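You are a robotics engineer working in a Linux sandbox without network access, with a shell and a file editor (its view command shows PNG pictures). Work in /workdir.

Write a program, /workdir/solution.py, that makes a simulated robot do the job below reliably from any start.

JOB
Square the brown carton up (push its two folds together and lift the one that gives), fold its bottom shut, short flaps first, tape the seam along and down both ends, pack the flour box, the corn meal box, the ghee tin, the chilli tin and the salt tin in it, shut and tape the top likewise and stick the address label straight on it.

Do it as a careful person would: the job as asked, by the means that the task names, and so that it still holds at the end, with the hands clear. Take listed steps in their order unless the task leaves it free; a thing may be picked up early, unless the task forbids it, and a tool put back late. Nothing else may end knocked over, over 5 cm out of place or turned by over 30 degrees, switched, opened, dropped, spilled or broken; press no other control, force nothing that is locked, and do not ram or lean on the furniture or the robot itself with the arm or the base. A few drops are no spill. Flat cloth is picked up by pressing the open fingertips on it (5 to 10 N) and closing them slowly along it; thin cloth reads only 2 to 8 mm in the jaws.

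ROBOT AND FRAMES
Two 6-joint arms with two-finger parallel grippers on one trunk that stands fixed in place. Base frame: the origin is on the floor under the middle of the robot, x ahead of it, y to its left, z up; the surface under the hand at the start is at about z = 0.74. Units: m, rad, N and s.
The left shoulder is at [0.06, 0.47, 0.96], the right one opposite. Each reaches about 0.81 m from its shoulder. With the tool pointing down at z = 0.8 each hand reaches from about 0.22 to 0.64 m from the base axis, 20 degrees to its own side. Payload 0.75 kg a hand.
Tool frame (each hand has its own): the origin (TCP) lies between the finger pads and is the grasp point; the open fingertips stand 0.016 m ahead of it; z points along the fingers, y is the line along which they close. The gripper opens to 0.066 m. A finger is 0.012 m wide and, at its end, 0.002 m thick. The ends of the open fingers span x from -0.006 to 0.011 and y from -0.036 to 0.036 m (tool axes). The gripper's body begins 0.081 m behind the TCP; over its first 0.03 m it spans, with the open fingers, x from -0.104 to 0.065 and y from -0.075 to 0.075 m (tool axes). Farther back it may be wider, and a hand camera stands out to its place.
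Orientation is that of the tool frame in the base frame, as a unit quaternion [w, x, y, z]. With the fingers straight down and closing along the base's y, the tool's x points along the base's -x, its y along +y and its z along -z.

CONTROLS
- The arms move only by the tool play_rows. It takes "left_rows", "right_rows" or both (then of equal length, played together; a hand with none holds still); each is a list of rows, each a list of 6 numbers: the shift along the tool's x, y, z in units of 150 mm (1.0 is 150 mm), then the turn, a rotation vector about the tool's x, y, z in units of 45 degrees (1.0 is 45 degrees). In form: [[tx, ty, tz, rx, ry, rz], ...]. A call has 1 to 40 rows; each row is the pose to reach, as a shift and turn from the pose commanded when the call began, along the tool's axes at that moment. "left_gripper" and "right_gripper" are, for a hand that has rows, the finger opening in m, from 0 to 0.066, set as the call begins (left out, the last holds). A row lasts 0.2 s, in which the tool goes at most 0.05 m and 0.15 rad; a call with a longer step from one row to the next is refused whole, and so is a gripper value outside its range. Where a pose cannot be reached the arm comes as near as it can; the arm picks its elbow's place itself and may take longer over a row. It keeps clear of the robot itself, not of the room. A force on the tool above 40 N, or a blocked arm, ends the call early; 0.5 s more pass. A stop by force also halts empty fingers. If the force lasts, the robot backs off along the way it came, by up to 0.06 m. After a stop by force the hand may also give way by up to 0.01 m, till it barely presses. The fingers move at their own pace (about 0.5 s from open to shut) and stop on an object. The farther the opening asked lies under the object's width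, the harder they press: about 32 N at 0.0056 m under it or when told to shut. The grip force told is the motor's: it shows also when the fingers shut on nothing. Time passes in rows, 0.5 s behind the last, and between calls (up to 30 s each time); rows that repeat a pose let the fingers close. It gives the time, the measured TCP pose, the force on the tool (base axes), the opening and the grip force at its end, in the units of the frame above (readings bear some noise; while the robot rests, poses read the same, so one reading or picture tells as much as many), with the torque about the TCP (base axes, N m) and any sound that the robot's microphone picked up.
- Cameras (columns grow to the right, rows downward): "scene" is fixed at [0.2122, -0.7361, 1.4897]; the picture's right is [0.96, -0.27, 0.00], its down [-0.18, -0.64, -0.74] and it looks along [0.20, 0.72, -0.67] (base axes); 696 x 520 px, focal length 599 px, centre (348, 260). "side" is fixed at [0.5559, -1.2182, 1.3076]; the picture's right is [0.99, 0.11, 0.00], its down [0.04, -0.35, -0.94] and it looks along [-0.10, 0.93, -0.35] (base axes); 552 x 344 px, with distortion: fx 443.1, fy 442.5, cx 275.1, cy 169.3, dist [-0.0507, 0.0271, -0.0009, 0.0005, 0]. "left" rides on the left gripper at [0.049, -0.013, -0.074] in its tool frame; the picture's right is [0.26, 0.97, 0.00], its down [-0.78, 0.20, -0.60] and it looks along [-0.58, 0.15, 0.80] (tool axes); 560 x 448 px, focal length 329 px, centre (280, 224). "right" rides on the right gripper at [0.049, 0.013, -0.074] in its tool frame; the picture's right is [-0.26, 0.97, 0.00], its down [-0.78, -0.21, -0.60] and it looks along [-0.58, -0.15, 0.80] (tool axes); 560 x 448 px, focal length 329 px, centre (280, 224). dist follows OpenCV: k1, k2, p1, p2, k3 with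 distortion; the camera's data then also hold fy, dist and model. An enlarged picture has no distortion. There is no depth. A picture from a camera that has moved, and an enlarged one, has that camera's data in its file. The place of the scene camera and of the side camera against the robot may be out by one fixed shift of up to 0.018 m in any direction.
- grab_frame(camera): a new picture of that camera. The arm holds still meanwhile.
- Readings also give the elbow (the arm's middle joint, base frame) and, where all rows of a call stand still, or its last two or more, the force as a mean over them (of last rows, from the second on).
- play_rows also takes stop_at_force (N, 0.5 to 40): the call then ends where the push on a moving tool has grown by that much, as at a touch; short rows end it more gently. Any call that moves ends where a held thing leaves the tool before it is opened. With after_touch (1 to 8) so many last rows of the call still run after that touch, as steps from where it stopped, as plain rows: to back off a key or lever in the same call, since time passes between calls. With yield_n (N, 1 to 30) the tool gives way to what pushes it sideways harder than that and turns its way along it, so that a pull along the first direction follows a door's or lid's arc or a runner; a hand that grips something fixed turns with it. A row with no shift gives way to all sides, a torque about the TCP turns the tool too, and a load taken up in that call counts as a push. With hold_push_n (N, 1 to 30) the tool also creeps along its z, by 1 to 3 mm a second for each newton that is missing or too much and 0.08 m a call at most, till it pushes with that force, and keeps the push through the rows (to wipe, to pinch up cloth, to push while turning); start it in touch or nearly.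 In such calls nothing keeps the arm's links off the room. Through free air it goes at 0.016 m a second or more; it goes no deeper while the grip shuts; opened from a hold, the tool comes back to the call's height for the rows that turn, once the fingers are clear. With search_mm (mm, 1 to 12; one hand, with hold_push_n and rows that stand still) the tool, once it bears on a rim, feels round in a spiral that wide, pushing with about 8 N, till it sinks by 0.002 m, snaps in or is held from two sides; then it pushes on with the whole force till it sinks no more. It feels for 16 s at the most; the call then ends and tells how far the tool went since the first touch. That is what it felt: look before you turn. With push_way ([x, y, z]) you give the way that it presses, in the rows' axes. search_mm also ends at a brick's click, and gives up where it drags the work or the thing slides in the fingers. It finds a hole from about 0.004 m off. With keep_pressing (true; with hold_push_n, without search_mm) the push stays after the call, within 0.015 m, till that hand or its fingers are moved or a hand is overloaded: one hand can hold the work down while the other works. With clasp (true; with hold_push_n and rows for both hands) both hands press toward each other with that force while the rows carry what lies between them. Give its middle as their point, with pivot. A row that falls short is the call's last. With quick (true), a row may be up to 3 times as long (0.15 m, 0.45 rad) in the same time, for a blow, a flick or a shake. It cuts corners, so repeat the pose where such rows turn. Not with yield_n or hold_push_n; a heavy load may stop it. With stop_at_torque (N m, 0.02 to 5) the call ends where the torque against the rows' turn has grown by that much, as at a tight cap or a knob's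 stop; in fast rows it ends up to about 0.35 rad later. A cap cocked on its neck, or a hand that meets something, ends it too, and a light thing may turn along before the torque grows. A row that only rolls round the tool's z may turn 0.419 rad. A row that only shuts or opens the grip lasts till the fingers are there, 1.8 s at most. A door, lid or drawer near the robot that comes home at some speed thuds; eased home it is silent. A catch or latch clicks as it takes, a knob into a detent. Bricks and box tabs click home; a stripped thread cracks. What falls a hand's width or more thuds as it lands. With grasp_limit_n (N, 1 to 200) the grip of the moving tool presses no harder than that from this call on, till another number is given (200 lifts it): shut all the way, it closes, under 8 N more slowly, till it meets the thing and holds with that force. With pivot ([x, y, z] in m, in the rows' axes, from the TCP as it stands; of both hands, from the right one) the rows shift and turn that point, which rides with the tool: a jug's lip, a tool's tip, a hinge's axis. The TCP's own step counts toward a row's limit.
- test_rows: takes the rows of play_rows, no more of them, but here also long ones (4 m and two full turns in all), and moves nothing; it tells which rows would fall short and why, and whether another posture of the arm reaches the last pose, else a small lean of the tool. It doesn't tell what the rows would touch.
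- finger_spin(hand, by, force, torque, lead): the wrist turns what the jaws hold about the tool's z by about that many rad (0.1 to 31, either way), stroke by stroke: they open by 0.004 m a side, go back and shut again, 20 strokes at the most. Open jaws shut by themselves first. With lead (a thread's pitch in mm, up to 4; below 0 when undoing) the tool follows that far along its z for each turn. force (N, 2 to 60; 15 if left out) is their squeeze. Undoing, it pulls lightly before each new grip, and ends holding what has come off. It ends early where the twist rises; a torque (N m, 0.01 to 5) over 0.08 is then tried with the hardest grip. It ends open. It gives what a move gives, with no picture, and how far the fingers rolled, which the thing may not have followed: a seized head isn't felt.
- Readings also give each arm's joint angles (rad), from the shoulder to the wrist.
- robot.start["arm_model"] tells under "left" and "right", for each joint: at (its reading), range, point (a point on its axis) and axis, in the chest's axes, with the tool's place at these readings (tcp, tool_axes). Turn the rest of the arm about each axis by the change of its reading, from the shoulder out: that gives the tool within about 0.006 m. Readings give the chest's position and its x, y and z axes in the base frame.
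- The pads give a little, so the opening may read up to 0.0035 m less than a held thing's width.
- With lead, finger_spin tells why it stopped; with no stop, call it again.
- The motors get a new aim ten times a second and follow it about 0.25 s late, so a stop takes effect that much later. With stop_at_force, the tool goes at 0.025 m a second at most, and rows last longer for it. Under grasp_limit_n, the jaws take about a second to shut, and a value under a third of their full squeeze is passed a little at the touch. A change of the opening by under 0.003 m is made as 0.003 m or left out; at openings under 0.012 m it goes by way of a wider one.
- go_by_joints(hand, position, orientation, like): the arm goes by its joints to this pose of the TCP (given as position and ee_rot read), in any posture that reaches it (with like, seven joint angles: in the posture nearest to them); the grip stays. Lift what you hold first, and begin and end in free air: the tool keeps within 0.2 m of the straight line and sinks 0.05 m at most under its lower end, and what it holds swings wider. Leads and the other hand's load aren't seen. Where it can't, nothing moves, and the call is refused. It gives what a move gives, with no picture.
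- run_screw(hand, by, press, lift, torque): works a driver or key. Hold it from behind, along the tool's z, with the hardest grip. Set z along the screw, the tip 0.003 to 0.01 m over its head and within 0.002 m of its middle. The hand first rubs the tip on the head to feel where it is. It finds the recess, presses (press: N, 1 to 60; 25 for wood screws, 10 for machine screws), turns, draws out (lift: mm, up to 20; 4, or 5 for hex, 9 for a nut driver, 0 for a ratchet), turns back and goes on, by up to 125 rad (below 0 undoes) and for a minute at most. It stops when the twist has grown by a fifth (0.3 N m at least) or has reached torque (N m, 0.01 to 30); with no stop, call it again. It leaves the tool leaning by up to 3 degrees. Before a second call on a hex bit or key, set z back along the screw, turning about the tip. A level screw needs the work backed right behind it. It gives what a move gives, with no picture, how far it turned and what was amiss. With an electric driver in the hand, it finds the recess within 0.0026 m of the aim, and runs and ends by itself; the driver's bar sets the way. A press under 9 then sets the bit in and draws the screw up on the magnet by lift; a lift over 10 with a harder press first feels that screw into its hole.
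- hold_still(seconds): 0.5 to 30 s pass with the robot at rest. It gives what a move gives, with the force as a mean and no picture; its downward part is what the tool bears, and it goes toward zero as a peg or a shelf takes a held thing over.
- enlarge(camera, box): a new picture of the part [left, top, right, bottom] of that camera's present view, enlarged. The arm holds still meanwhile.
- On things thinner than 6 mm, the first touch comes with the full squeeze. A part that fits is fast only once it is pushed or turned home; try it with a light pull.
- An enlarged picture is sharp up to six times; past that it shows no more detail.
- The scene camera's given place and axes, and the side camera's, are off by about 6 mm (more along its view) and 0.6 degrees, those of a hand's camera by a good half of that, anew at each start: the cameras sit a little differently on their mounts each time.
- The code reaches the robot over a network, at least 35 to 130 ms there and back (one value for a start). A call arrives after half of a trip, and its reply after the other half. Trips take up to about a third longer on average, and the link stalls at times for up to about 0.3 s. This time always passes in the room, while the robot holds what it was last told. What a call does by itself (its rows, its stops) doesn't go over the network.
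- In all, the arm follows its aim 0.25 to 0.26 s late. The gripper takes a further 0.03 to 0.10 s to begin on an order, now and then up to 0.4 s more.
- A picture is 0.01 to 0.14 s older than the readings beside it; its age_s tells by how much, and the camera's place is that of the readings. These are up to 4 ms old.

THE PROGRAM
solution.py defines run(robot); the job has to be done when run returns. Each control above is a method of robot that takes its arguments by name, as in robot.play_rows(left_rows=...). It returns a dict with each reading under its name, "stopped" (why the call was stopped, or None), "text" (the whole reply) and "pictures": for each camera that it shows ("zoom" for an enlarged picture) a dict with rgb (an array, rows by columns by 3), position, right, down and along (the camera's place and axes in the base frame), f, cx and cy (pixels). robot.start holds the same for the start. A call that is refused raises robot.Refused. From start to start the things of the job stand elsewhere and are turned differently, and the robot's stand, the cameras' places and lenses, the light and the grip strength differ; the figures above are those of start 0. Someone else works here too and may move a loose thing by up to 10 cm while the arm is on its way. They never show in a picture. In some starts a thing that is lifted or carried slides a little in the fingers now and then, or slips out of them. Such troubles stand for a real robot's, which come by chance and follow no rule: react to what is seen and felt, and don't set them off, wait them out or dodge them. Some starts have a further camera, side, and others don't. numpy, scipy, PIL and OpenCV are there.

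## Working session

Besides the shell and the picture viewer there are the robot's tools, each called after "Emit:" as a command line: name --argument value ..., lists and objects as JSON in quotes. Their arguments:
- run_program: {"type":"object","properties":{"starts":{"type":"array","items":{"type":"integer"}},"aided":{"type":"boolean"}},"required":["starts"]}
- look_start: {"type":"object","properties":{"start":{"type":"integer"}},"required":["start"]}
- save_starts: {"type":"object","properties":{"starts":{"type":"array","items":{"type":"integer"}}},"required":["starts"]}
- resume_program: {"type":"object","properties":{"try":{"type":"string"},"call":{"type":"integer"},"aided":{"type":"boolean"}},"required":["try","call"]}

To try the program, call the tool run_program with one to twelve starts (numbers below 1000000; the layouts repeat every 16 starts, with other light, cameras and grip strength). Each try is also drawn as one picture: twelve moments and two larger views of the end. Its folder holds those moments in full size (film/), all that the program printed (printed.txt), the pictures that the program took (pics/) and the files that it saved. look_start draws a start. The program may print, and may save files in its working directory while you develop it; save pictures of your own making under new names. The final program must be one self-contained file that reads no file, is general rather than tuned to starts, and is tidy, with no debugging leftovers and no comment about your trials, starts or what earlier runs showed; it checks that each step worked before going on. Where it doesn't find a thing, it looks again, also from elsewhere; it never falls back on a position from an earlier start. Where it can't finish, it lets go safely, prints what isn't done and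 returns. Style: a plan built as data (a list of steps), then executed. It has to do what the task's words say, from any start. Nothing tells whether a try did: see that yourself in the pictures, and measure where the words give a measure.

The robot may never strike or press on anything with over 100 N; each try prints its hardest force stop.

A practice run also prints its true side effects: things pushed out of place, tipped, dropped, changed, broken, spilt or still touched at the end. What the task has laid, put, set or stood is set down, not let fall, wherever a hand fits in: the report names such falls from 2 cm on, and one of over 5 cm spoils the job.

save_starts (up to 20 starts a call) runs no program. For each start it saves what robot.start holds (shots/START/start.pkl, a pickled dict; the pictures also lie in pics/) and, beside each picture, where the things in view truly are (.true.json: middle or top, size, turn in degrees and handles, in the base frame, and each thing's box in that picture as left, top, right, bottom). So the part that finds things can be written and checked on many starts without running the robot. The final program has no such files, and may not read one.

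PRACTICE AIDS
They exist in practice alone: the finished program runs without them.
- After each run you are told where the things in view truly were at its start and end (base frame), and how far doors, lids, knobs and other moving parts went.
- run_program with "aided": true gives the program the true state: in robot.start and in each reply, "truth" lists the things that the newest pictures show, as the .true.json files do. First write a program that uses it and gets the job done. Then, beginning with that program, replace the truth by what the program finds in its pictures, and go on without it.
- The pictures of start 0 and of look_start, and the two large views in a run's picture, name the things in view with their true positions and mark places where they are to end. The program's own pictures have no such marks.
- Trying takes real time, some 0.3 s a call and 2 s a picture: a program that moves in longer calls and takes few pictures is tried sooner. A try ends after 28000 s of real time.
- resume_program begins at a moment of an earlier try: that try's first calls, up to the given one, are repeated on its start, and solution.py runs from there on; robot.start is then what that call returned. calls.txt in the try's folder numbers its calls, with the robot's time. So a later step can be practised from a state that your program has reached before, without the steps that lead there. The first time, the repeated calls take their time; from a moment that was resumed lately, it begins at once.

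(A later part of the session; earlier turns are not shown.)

View /tmp/m.png

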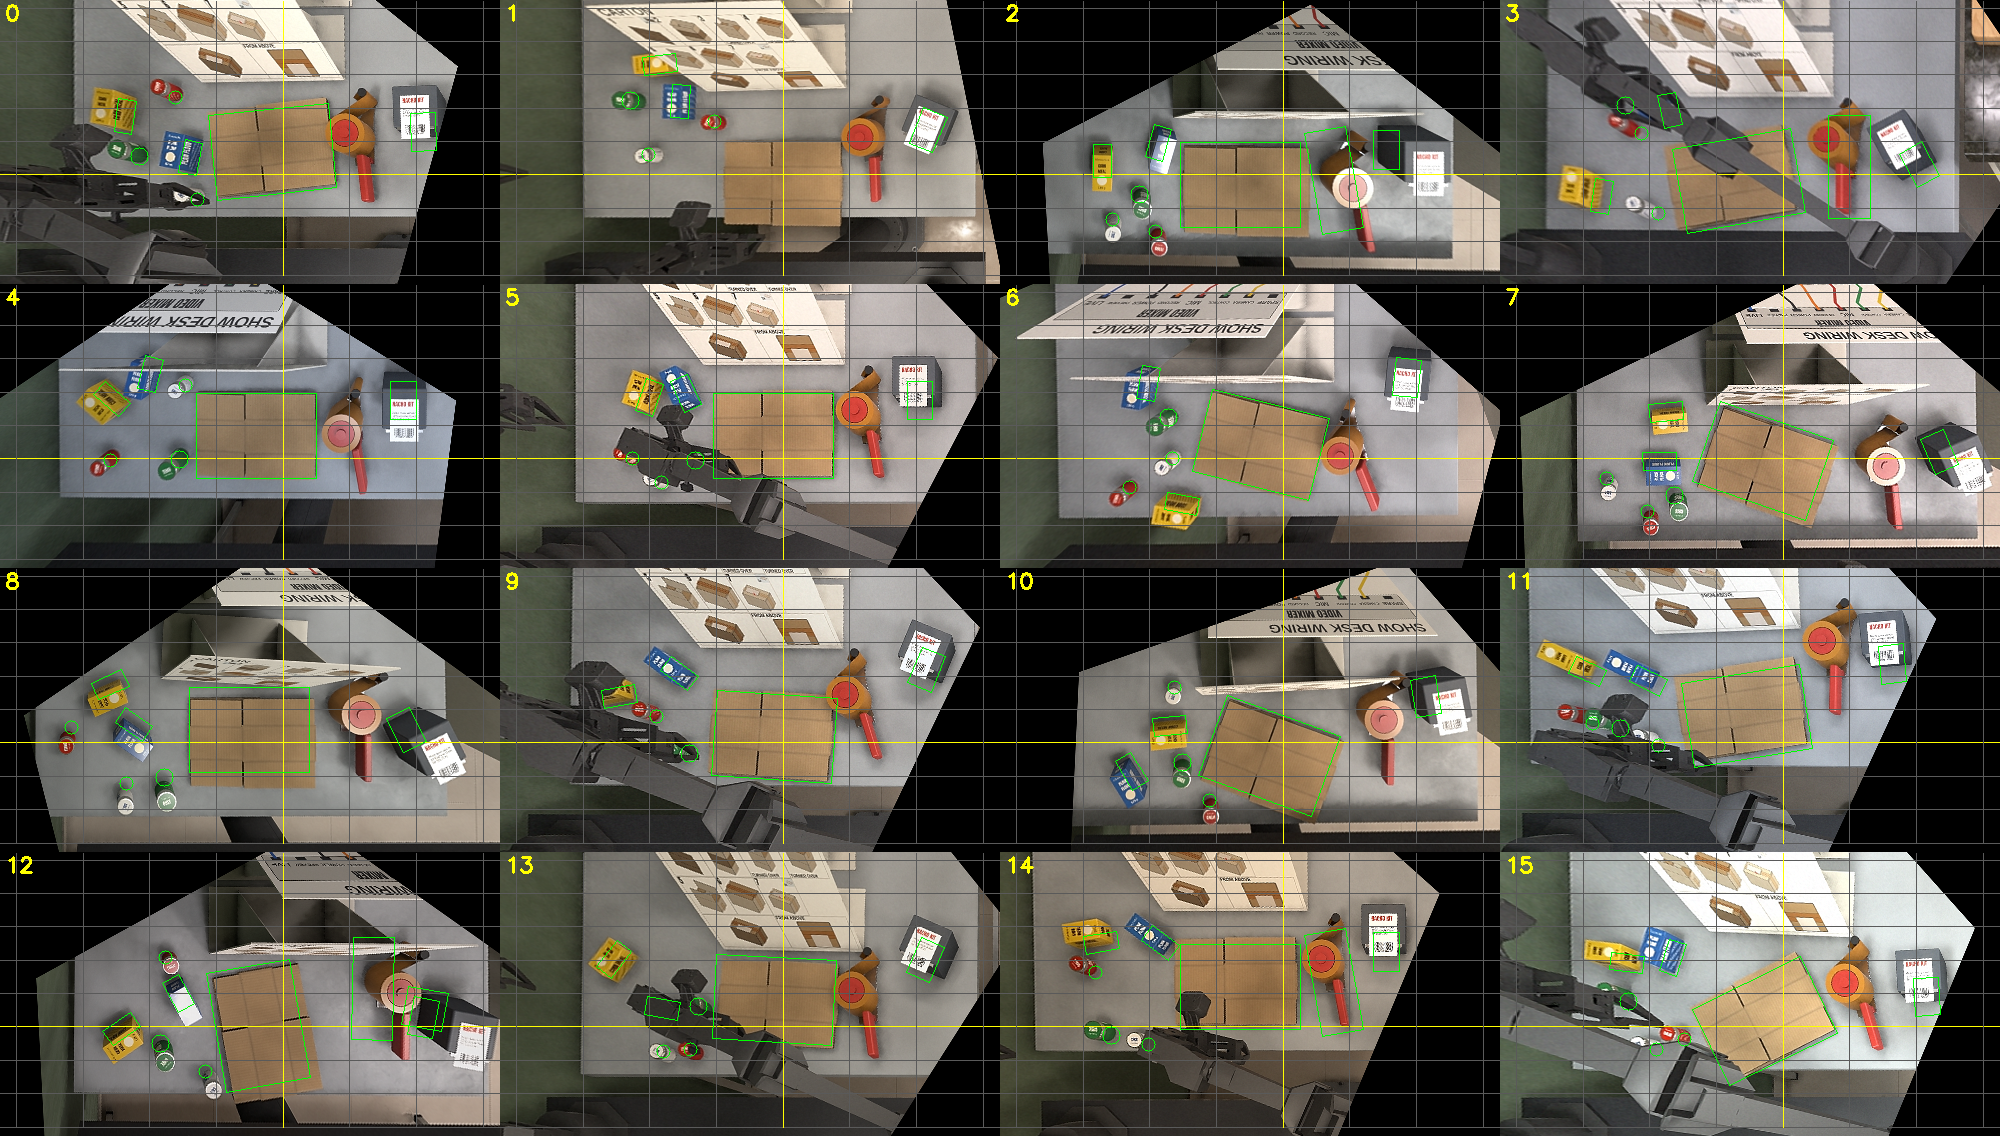

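```bash
cd /workdir/dev; for f in e12 e13 e21 e22 e31 e33 e34; do echo "#### $f"; cat $f.py; done | cut -c1-260
```

```text
#### e12
def box(b):
    T = truth(b); l = np.array(T["brown carton left wall"]["centre"]); r = np.array(T["brown carton right wall"]["centre"])
    c = (l + r) / 2; u = l - r; u[2] = 0
    return c, unit(u)
def main(b):
    sync(b); L, R = b.L, b.R
    b.took(b.robot.hold_still(seconds=0.5))
    c, u = box(b); print(c, u)
    hz = 0.866 + 0.0465
    def flap(arm, a, r, t, off=0.006):
        s = arm.side; a = rad(a)
        d = math.cos(a) * UP - s * math.sin(a) * u; n = math.sin(a) * UP + s * math.cos(a) * u
        H = np.array([c[0], c[1], hz]) + s * 0.105 * u
        return tip(H + r * d + off * n, axes(slant(t, -s * u), y=u))
    for arm in b.arms: b.ready(arm, [shifted(flap(arm, 0, 0.06, 35, 0.03), 0.05 * UP), flap(arm, 0, 0.06, 35), flap(arm, 130, 0.035, 15)])
    b.move({arm: flap(arm, 0, 0.06, 35, 0.03) for arm in b.arms}, grips={L: 0, R: 0}); state(b, "beside")
    for aa in ([0, 20, 40], [60, 75, 90], [105, 120], [135]):
        b.move({arm: [flap(arm, a, np.interp(a, [0, 90, 130], [0.06, 0.05, 0.04]), np.interp(a, [0, 60, 120], [35, 30, 15])) for a in aa] for arm in b.arms}, step=0.01); brief(b); state(b, str(aa[-1]))
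    both(b, c + 0.08 * UP, 0.2)
    b.took(b.robot.hold_still(seconds=8)); state(b, "held")
    b.move({arm: [flap(arm, 90, 0.04, 15), flap(arm, 90, 0.04, 15, 0.10)] for arm in b.arms}, step=0.015); state(b, "off")
    for t in (2, 10, 20):
        b.took(b.robot.hold_still(seconds=t)); state(b, f"+{t}")
    both(b, c + 0.08 * UP, 0.2)
#### e13
def box(b):
    T = truth(b); l = np.array(T["brown carton left wall"]["centre"]); r = np.array(T["brown carton right wall"]["centre"])
    c = (l + r) / 2; u = l - r; u[2] = 0
    return c, unit(u)
def main(b):
    sync(b); L, R = b.L, b.R
    b.took(b.robot.hold_still(seconds=0.5))
    c, u = box(b); print(c, u)
    hz = 0.866 + 0.0465
    def flap(arm, a, r, t, off=0.004):
        s = arm.side; a = rad(a)
        d = math.cos(a) * UP - s * math.sin(a) * u; n = math.sin(a) * UP + s * math.cos(a) * u
        H = np.array([c[0], c[1], hz]) + s * 0.105 * u
        return tip(H + r * d + off * n, axes(slant(t, -s * u), y=u))
    for top, hold in ((150, 10), (150, 30), (165, 30)):
        b.move({arm: [flap(arm, a, np.interp(a, [90, 130], [0.045, 0.04]), np.interp(a, [90, 130], [15, 8])) for a in (70, 90, 110, 130, top)] for arm in b.arms}, pushes={arm: 2 * arm.side * u - 2 * UP for arm in b.arms}, step=0.01); brief(b); state(b, f"at {t
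        b.took(b.robot.hold_still(seconds=hold)); state(b, f"held {hold}")
        b.move({arm: [flap(arm, 120, 0.04, 10), flap(arm, 90, 0.04, 15), flap(arm, 90, 0.04, 15, 0.04)] for arm in b.arms}, step=0.015); state(b, "off")
    b.move({arm: flap(arm, 90, 0.04, 15, 0.12) for arm in b.arms})
    both(b, c + 0.08 * UP, 0.2)
#### e21
RESUME = 50
def frames(b, tag):
    T = truth(b); c = T.get("brown carton"); i = T.get("brown carton inside")
    print(tag, c and (mm(c["centre"]), c["yaw"], c["tilt"]), i and (mm(i["top"]), i["yaw"]), "L", mm(b.L.lag), "R", mm(b.R.lag), "gap", b.L.gap, b.R.gap)
def main(b):
    L, R = b.L, b.R
    B, H = b.memo["B"], b.memo["H"]; lead = B[:3, 0]; top = 0.1788
    side = lambda z, s=0.0: B @ tip([s, -0.05, top + z], axes(slant(48, Y), x=-Y))
    b.move({L: side(0.01)}); b.move({L: [side(0.05), shifted(side(0.08), 0.1 * Y)]})
    H = true_grip(b); hold_gun(R, H)
    G = level([0.506, -0.183, 0.769], rad(-1))
    b.move({R: [shifted(G @ H, 0.25 * UP - 0.03 * Y), shifted(G @ H, 0.04 * UP)]}); brief(b, "over", "R")
    b.move({R: shifted(G @ H, 0.002 * UP)}, step=0.008); brief(b, "down", "R"); print(truth(b).get("red tape gun"))
    R.hold(None); b.move({R: G @ H}, rest=1); print(truth(b).get("red tape gun"))
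    b.move({}, grips={R: 0.045}, rest=2); print(truth(b).get("red tape gun"))
    b.move({R: [backed(R.aim, 0.06), shifted(backed(R.aim, 0.08), 0.15 * UP)]}); print(truth(b).get("red tape gun"))
    B = box_frame(b, rad(150))
    spot = np.array([0.035, 0, 0.145])
    def hands(C, d):
        return {arm: C @ shifted(swung(tip([0, -arm.side * (0.0786 + d), 0], axes(slant(87, arm.side * Y), x=-UP)), np.zeros(3), Y, rad(45)), spot) for arm in b.arms}
    mid = np.array([0, 0, 0.1])
    def C(a, h): return B @ swung(pose(-mid + h * UP), h * UP, Y, -rad(a))
    path = [C(0, 0.1), C(0, 0.125), C(20, 0.15), C(45, 0.16), C(70, 0.15), C(90, 0.125), C(90, 0.1086)]
    far = hands(B, 0.035)
    for arm in b.arms: b.ready(arm, [shifted(far[arm], 0.10 * UP), far[arm]] + [hands(c, 0)[arm] for c in path])
    b.move(far, grips={L: 0.042, R: 0.042}); frames(b, "beside")
    P = {arm: arm.side * 6 * B[:3, 1] for arm in b.arms}
    b.move(hands(B, 0), pushes=P, step=0.01); frames(b, "clasp")
    b.move({arm: [hands(c, 0)[arm] for c in path[:4]] for arm in b.arms}, pushes=P, step=0.015, turn=0.08); frames(b, "half")
    both(b, at(B, 0.12 * UP), 0.25)
    b.move({arm: [hands(c, 0)[arm] for c in path[4:]] for arm in b.arms}, pushes=P, step=0.012, turn=0.08); frames(b, "down")
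    b.move(hands(path[-1], 0.015), step=0.006); frames(b, "loose")
    far = hands(path[-1], 0.04)
    b.move({arm: [far[arm], shifted(far[arm], 0.17 * UP)] for arm in b.arms}); frames(b, "off")
    b.swing(R, R.park, R.q_park)
    both(b, at(B, 0.12 * UP), 0.25)
    E = path[-1]; print("expected inside", mm(at(E, [0, 0, 0.171])))
    # pinch the upper short flap: in the bottom-up frame it hangs at x=+0.105, z 0..0.077
    Hh = tip([0.105, 0, 0.03], axes(UP * math.cos(rad(20)) + Y * math.sin(rad(20)), y=X))
    if (E @ Hh)[1, 0] > 0: Hh = Hh @ level([0, 0, 0], math.pi)
    goal = level([0.385, 0.0, TABLE], rad(150)) @ pose([0, 0, 0.1788], rotm(Y, math.pi))
    def between(s):
        M = blend(E @ pose(mid), goal @ pose(mid), s) @ pose(-mid)
        low = min(at(M, [x, 0, z])[2] for x in (-0.109, 0.109) for z in (0, 0.179))
        return shifted(M, (TABLE + 0.015 - low) * UP)
    path = [between(s) @ Hh for s in np.linspace(0, 1, 7)] + [goal @ Hh]
    b.ready(L, [backed(E @ Hh, 0.06), E @ Hh] + path)
    b.move({L: E @ Hh}, grips={L: 0.05}, step=0.015)
    b.move({}, grips={L: 0}, rest=3); frames(b, "pinch")
    b.move({L: path[:4]}, step=0.015, turn=0.08); frames(b, "half"); both(b, at(B, 0.12 * UP), 0.25)
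    b.move({L: path[4:]}, step=0.012, turn=0.08); frames(b, "down")
    b.move({}, grips={L: 0.03}, rest=2)
    b.move({L: backed(L.aim, 0.07)}); frames(b, "set"); state(b); both(b, at(B, 0.12 * UP), 0.25)
#### e22
RESUME = 52
def frames(b, tag):
    T = truth(b); c = T.get("brown carton"); i = T.get("brown carton inside")
    print(tag, c and (mm(c["centre"]), c["yaw"], c["tilt"]), i and (mm(i["top"]), i["yaw"]), "L", mm(b.L.lag), "R", mm(b.R.lag), "gap", b.L.gap, b.R.gap)
def state(b, tag=""):
    T = truth(b); out = []
    for n, t in T.items():
        if n == "brown carton": out.append(f"C{mm(t['centre'])} y{t['yaw']:.0f} t{t['tilt']}")
        elif "top flap" in n: out.append(n.split()[2][0].upper() + f"t={t['now']:.0f}")
    print("   ", tag, " ".join(sorted(out)))
def splay(b, B, rim, upto):
    def flap(arm, a, r, t, off=0.004):
        s = -arm.side; a = rad(a)
        d = math.cos(a) * UP + s * math.sin(a) * Y; n = math.sin(a) * UP - s * math.cos(a) * Y
        return B @ tip(rim * UP + s * 0.075 * Y + r * d + off * n, axes(slant(t, -s * Y), x=s * Y))
    t = 38
    off = lambda a: 0.004 + max(0, 0.017 * math.tan(rad(t - a)))
    for arm in b.arms: b.ready(arm, [shifted(flap(arm, 0, 0.06, t, 0.03), 0.06 * UP)] + [flap(arm, a, 0.06, t) for a in (0, 45, 90)])
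    b.move({arm: flap(arm, 0, 0.06, t, 0.028) for arm in b.arms}, grips={b.L: 0.05, b.R: 0.05})
    f = {arm: 0.0 for arm in b.arms}
    for a, more in ((0, 1), (8, 3), (16, 1), (25, 0), (35, 0), (48, 0), (62, 0), (76, 0), (90, 0), (105, 0)):
        if a > upto: break
        n = {arm: B[:3, :3] @ (-arm.side * math.cos(rad(max(a, t))) * Y - math.sin(rad(max(a, t))) * UP) for arm in b.arms}
        b.move({arm: flap(arm, a, 0.06, t, off(a)) for arm in b.arms}, pushes={arm: (f[arm] + more) * n[arm] for arm in b.arms}, step=0.012)
        for arm in b.arms: f[arm] = np.clip(f[arm] + more + 0.8 * (arm.lag @ n[arm]) / arm.give(n[arm]), 0, 14)
        print(f"{a} f={f[b.L]:.1f} {f[b.R]:.1f}", mm(b.L.lag), mm(b.R.lag)); state(b)
    both(b, at(B, rim * UP), 0.2)
    b.move({arm: [flap(arm, 60, 0.06, t), flap(arm, 30, 0.06, t, 0.02), shifted(flap(arm, 20, 0.06, t, 0.02), 0.08 * UP)] for arm in b.arms}, step=0.02); state(b, "off")
def main(b):
    L, R = b.L, b.R
    b.took(b.robot.hold_still(seconds=0.5))
    b.swing(L, L.park, L.q_park)
    mid = np.array([0, 0, 0.1])
    E = level([0.37, 0.01, TABLE], rad(150)) @ swung(pose(-mid + 0.1086 * UP), 0.1086 * UP, Y, -rad(90))
    E = shifted(E, np.array([0.326, 0.025, 0.955]) - at(E, [0.105, 0, 0.04]))
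    Hh = tip([0.105, 0, 0.03], axes(UP * math.cos(rad(35)) - Y * math.sin(rad(35)), y=-X))
    goal = level([0.385, 0.01, TABLE], rad(150)) @ pose([0, 0, 0.1788], rotm(Y, math.pi))
    def between(s):
        M = blend(E @ pose(mid), goal @ pose(mid), s) @ pose(-mid)
        low = min(at(M, [x, 0, z])[2] for x in (-0.109, 0.109) for z in (0, 0.179))
        return shifted(M, (TABLE + 0.02 - low) * UP)
    path = [between(s) @ Hh for s in np.linspace(0, 1, 7)] + [goal @ Hh]
    b.ready(R, [backed(E @ Hh, 0.07), E @ Hh] + path)
    b.move({R: E @ Hh}, grips={R: 0.05}, step=0.015)
    b.move({}, grips={R: 0}, rest=3); frames(b, "pinch")
    b.move({R: path[:4]}, step=0.015, turn=0.08); frames(b, "half"); both(b, at(goal, 0.06 * UP), 0.25)
    b.move({R: path[4:7]}, step=0.012, turn=0.08); frames(b, "over"); state(b)
    b.move({R: path[7]}, step=0.008, turn=0.08); frames(b, "down")
    b.move({}, grips={R: 0.03}, rest=2)
    b.move({R: backed(R.aim, 0.07)}); frames(b, "set"); state(b)
    for n, t in truth(b).items():
        if "carton" in n: print(t)
    B = box_frame(b, rad(150)); print(B[:3, 3])
    b.memo["B"] = B
    splay(b, B, 0.1025, 90)
    both(b, at(B, 0.1 * UP), 0.2)
#### e31
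RESUME = 67
def main(b):
    L, R = b.L, b.R; top = 0.105
    b.took(b.robot.hold_still(seconds=0.5))
    B = box_frame(b, rad(150)); lead = B[:3, 0]
    H = true_grip(b); hold_gun(R, H)
    press = lambda z, s=0.035: B @ tip([s, 0, top + z], axes(slant(20, -X), x=X))
    def go(pts, push, tag, bias=0, **k):
        b.move({R: [swung(gun_at(B, s, top + z, phi), at(B, [s, 0, 0]), UP, rad(bias)) @ H for s, z, phi in pts]}, pushes={R: push}, step=k.pop("step", 0.008), **k)
        G = inv(B) @ R.T @ inv(H); r = at(G, ROLLER) - top * UP
        t = truth(b).get("red tape gun"); x = ""
        if t:
            c, h = at(inv(B), t["centre"]), at(inv(B), t["handles"][0]); d = unit(c - h)
            x = f"phi {deg(math.atan2(-d[0], -d[2])) - 10.1:.0f} side {deg(math.asin(d[1])):.1f} tilt {t['tilt']} yaw {t['yaw']}"
        print(tag, pts[-1], mm(r), "gap", round(R.gap * 1000, 1), x, b.last["stopped"] or "")
    look = lambda s, z: snap(b, "scene", at(B, [s, 0, top + z]), 0.07)
    p = -4
    go([(-0.15, -0.02, p), (-0.14, -0.055, p)], 0 * UP, "beside", step=0.02); b.settle(R)
    go([(-0.1216, -0.055, p)], 2 * lead, f"wall")
    go([(-0.1216, -0.055, p)], 7 * lead, f"wall", rest=2)
    for z in (-0.04, -0.025, -0.01): go([(-0.1216, z, p)], 7 * lead + 1 * UP, "up")
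    go([(-0.122, -0.002, 2)], 5 * lead + 2 * UP, "edge")
    go([(-0.125, 0.01, 8), (-0.118, 0.022, 15)], 1 * lead + 3 * UP, "edge")
    go([(-0.105, 0.022, 16), (-0.095, 0.016, 16)], 1 * lead - 3 * UP, "top")
    go([(-0.045, 0.016, 12)], -7 * UP, "top"); look(-0.11, -0.04)
    b.move({L: press(0.01)}, rest=1)
    b.move({L: [press(0.03, 0.06), press(0.07, 0.12), shifted(press(0.08, 0.12), -0.16 * B[:3, 1])]})
    side = lambda z, s=0.0: B @ tip([s, -0.05, top + z], axes(slant(48, Y), x=-Y))
    b.ready(L, [shifted(side(0.05), -0.04 * B[:3, 1]), side(0)])
    b.move({L: side(0.025)}, grips={L: 0.05})
    b.move({L: side(0.004)}, pushes={L: -14 * UP}, step=0.01); state(b, "side")
    go([(0.0, 0.016, 16), (0.06, 0.016, 24), (0.10, 0.016, 32)], -7 * UP, "top")
    pn = 60; k = 6
    go([(0.115, 0.014, 42), (0.128, 0.010, pn - 6)], -3.5 * UP, "edge", k / 2)
    go([(0.126, -0.004, pn)], -1 * UP - 2 * lead, "edge", k)
    go([(0.120, -0.004, pn)], -1 * UP - 5.5 * lead, "edge", k)
    for z in (-0.02, -0.035, -0.05): go([(0.120, z, pn)], -1 * UP - 5.5 * lead, "wall", k)
    for phi in (52, 46, 38, 30):
        go([(0.120, z, phi)], -1 * UP - 5 * lead, "cut", k)
        if "snap" in str(b.last.get("heard")): break
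    go([(0.14, z, phi)], 0 * UP, "off")
    b.move({R: [shifted(R.aim, 0.13 * B[:3, 1] + 0.02 * UP), shifted(R.aim, 0.2 * B[:3, 1] + 0.15 * UP)]}, step=0.02); state(b, "away")
    b.move({L: side(0.01)}); b.move({L: [side(0.05), shifted(side(0.08), 0.1 * Y)]})
    T = look_pose("left", at(B, [0.26, -0.05, 0.26]), at(B, [0.08, 0, 0.08]), -UP)
    b.ready(b.L, [T]); snap(b, "left")
#### e33
RESUME = 71
def true_gun(b, G):
    """true gun pose, G being a guess"""
    t = truth(b).get("red tape gun")
    if not t: return None
    c, h = np.array(t["centre"]), np.array(t["handles"][0]); d = unit(c - h)
    ct = math.cos(rad(t["tilt"]))
    best = min((abs(z[2] - ct) + 0.02 * np.linalg.norm(z - G[:3, 2]), tuple(z)) for z in (rotm(d, a) @ unit(G[:3, 2] - d * (d @ G[:3, 2])) for a in np.radians(np.arange(-20, 20, 0.25))))
    z = np.array(best[1]); x = rotm(z, -math.atan2(0.0167, 0.0937)) @ d
    return pose(c, axes(z, x=x))
def main(b):
    L, R = b.L, b.R; top = 0.105
    b.took(b.robot.hold_still(seconds=0.5))
    B = box_frame(b, rad(150)); lead = B[:3, 0]
    H = tip([-0.038, -0.016, -0.026], rotm(UP, rad(2.2)) @ axes(slant(46.4, X), y=-Y))
    def go(pts, push, tag, bias=0, **k):
        b.move({R: [swung(gun_at(B, s, top + z, phi), at(B, [s, 0, 0]), UP, rad(bias)) @ H for s, z, phi in pts]}, pushes={R: push}, step=k.pop("step", 0.008), **k)
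        G = inv(B) @ R.T @ inv(H); r = at(G, ROLLER) - top * UP
        T = true_gun(b, R.T @ inv(H)); x = ""
        if T is not None:
            T = inv(B) @ T; x = f"true {mm(at(T, ROLLER) - top * UP)} axis {np.round(T[:3, 2], 2)} phi {deg(math.atan2(-T[0, 0], -T[2, 0])):.0f}"
        print(tag, pts[-1], mm(r), "gap", round(R.gap * 1000, 1), x, b.last["stopped"] or "")
    side = lambda z, s=0.0: B @ tip([s, -0.05, top + z], axes(slant(48, Y), x=-Y))
    look = lambda: snap(b, "side", at(B, [0.12, 0, top - 0.03]), 0.06)
    pn = 58; k = 13
    go([(0.10, 0.016, 32)], -7 * UP, "top")
    go([(0.115, 0.014, 42), (0.128, 0.010, pn - 6)], -3.5 * UP, "edge", k * 0.6)
    go([(0.128, -0.004, pn)], -1 * UP - 2 * lead, "edge", k)
    go([(0.122, 0.0, pn)], -1 * UP - 7 * lead, "edge", k); look()
    for z in (-0.012, -0.024, -0.036): go([(0.122, z, pn)], -1 * UP - 7 * lead, "wall", k)
    look()
    go([(0.13, -0.036, pn)], 0 * UP, "off", k)
    go([(0.13, -0.04, pn)], 0 * UP, "off", k)
    go([(0.122, -0.04, pn)], -7 * lead, "again", k, rest=3); look()
    go([(0.122, -0.052, pn - 3)], -7 * lead, "again", k, rest=3)
    go([(0.14, -0.04, pn)], 0 * UP, "off", k)
    b.move({R: [shifted(R.aim, 0.13 * B[:3, 1] + 0.02 * UP), shifted(R.aim, 0.2 * B[:3, 1] + 0.15 * UP)]}, step=0.02); state(b, "away")
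    b.move({L: side(0.01)}); b.move({L: [side(0.05), shifted(side(0.08), 0.1 * Y)]})
    T = look_pose("left", at(B, [0.26, -0.05, 0.26]), at(B, [0.08, 0, 0.08]), -UP)
    b.ready(b.L, [T]); snap(b, "left")
#### e34
RESUME = 71
def true_gun(b, G):
    """true gun pose, G being a guess"""
    t = truth(b).get("red tape gun")
    if not t: return None
    c, h = np.array(t["centre"]), np.array(t["handles"][0]); d = unit(c - h)
    ct = math.cos(rad(t["tilt"]))
    best = min((abs(z[2] - ct) + 0.02 * np.linalg.norm(z - G[:3, 2]), tuple(z)) for z in (rotm(d, a) @ unit(G[:3, 2] - d * (d @ G[:3, 2])) for a in np.radians(np.arange(-20, 20, 0.25))))
    z = np.array(best[1]); x = rotm(z, -math.atan2(0.0167, 0.0937)) @ d
    return pose(c, axes(z, x=x))
def main(b):
    L, R = b.L, b.R; top = 0.105
    b.took(b.robot.hold_still(seconds=0.5))
    B = box_frame(b, rad(150)); lead = B[:3, 0]
    H = tip([-0.038, -0.016, -0.026], rotm(UP, rad(2.2)) @ axes(slant(46.4, X), y=-Y))
    def go(pts, push, tag, bias=0, y=0, **k):
        b.move({R: [shifted(swung(gun_at(B, s, top + z, phi), at(B, [s, 0, 0]), UP, rad(bias)), y * B[:3, 1]) @ H for s, z, phi in pts]}, pushes={R: push}, step=k.pop("step", 0.008), **k)
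        G = inv(B) @ R.T @ inv(H); r = at(G, ROLLER) - top * UP
        T = true_gun(b, R.T @ inv(H)); x = ""
        if T is not None:
            T = inv(B) @ T; x = f"true {mm(at(T, ROLLER) - top * UP)} axis {np.round(T[:3, 2], 2)} phi {deg(math.atan2(-T[0, 0], -T[2, 0])):.0f}"
        print(tag, pts[-1], mm(r), "gap", round(R.gap * 1000, 1), x, b.last["stopped"] or "")
    side = lambda z, s=0.0: B @ tip([s, -0.05, top + z], axes(slant(48, Y), x=-Y))
    look = lambda: snap(b, "side", at(B, [0.12, 0, top - 0.03]), 0.06)
    pn = 58; k = 13
    go([(0.115, 0.014, 42), (0.128, 0.010, pn - 6)], -3.5 * UP, "edge", k * 0.6, -0.008)
    go([(0.128, -0.004, pn)], -1 * UP - 2 * lead, "edge", k, -0.010)
    go([(0.122, 0.0, pn)], -1 * UP - 7 * lead, "edge", k, -0.013)
    for z in (-0.012, -0.024, -0.036, -0.045): go([(0.122, z, pn)], -1 * UP - 7 * lead, "wall", k, -0.013)
    go([(0.14, -0.04, pn)], 0 * UP, "off", k)
    b.move({R: [shifted(R.aim, 0.13 * B[:3, 1] + 0.02 * UP), shifted(R.aim, 0.2 * B[:3, 1] + 0.15 * UP)]}, step=0.02); state(b, "away")
    b.move({L: side(0.01)}); b.move({L: [side(0.05), shifted(side(0.08), 0.1 * Y)]})
    T = look_pose("left", at(B, [0.26, -0.05, 0.26]), at(B, [0.08, 0, 0.08]), -UP)
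    b.ready(b.L, [T]); snap(b, "left")
```

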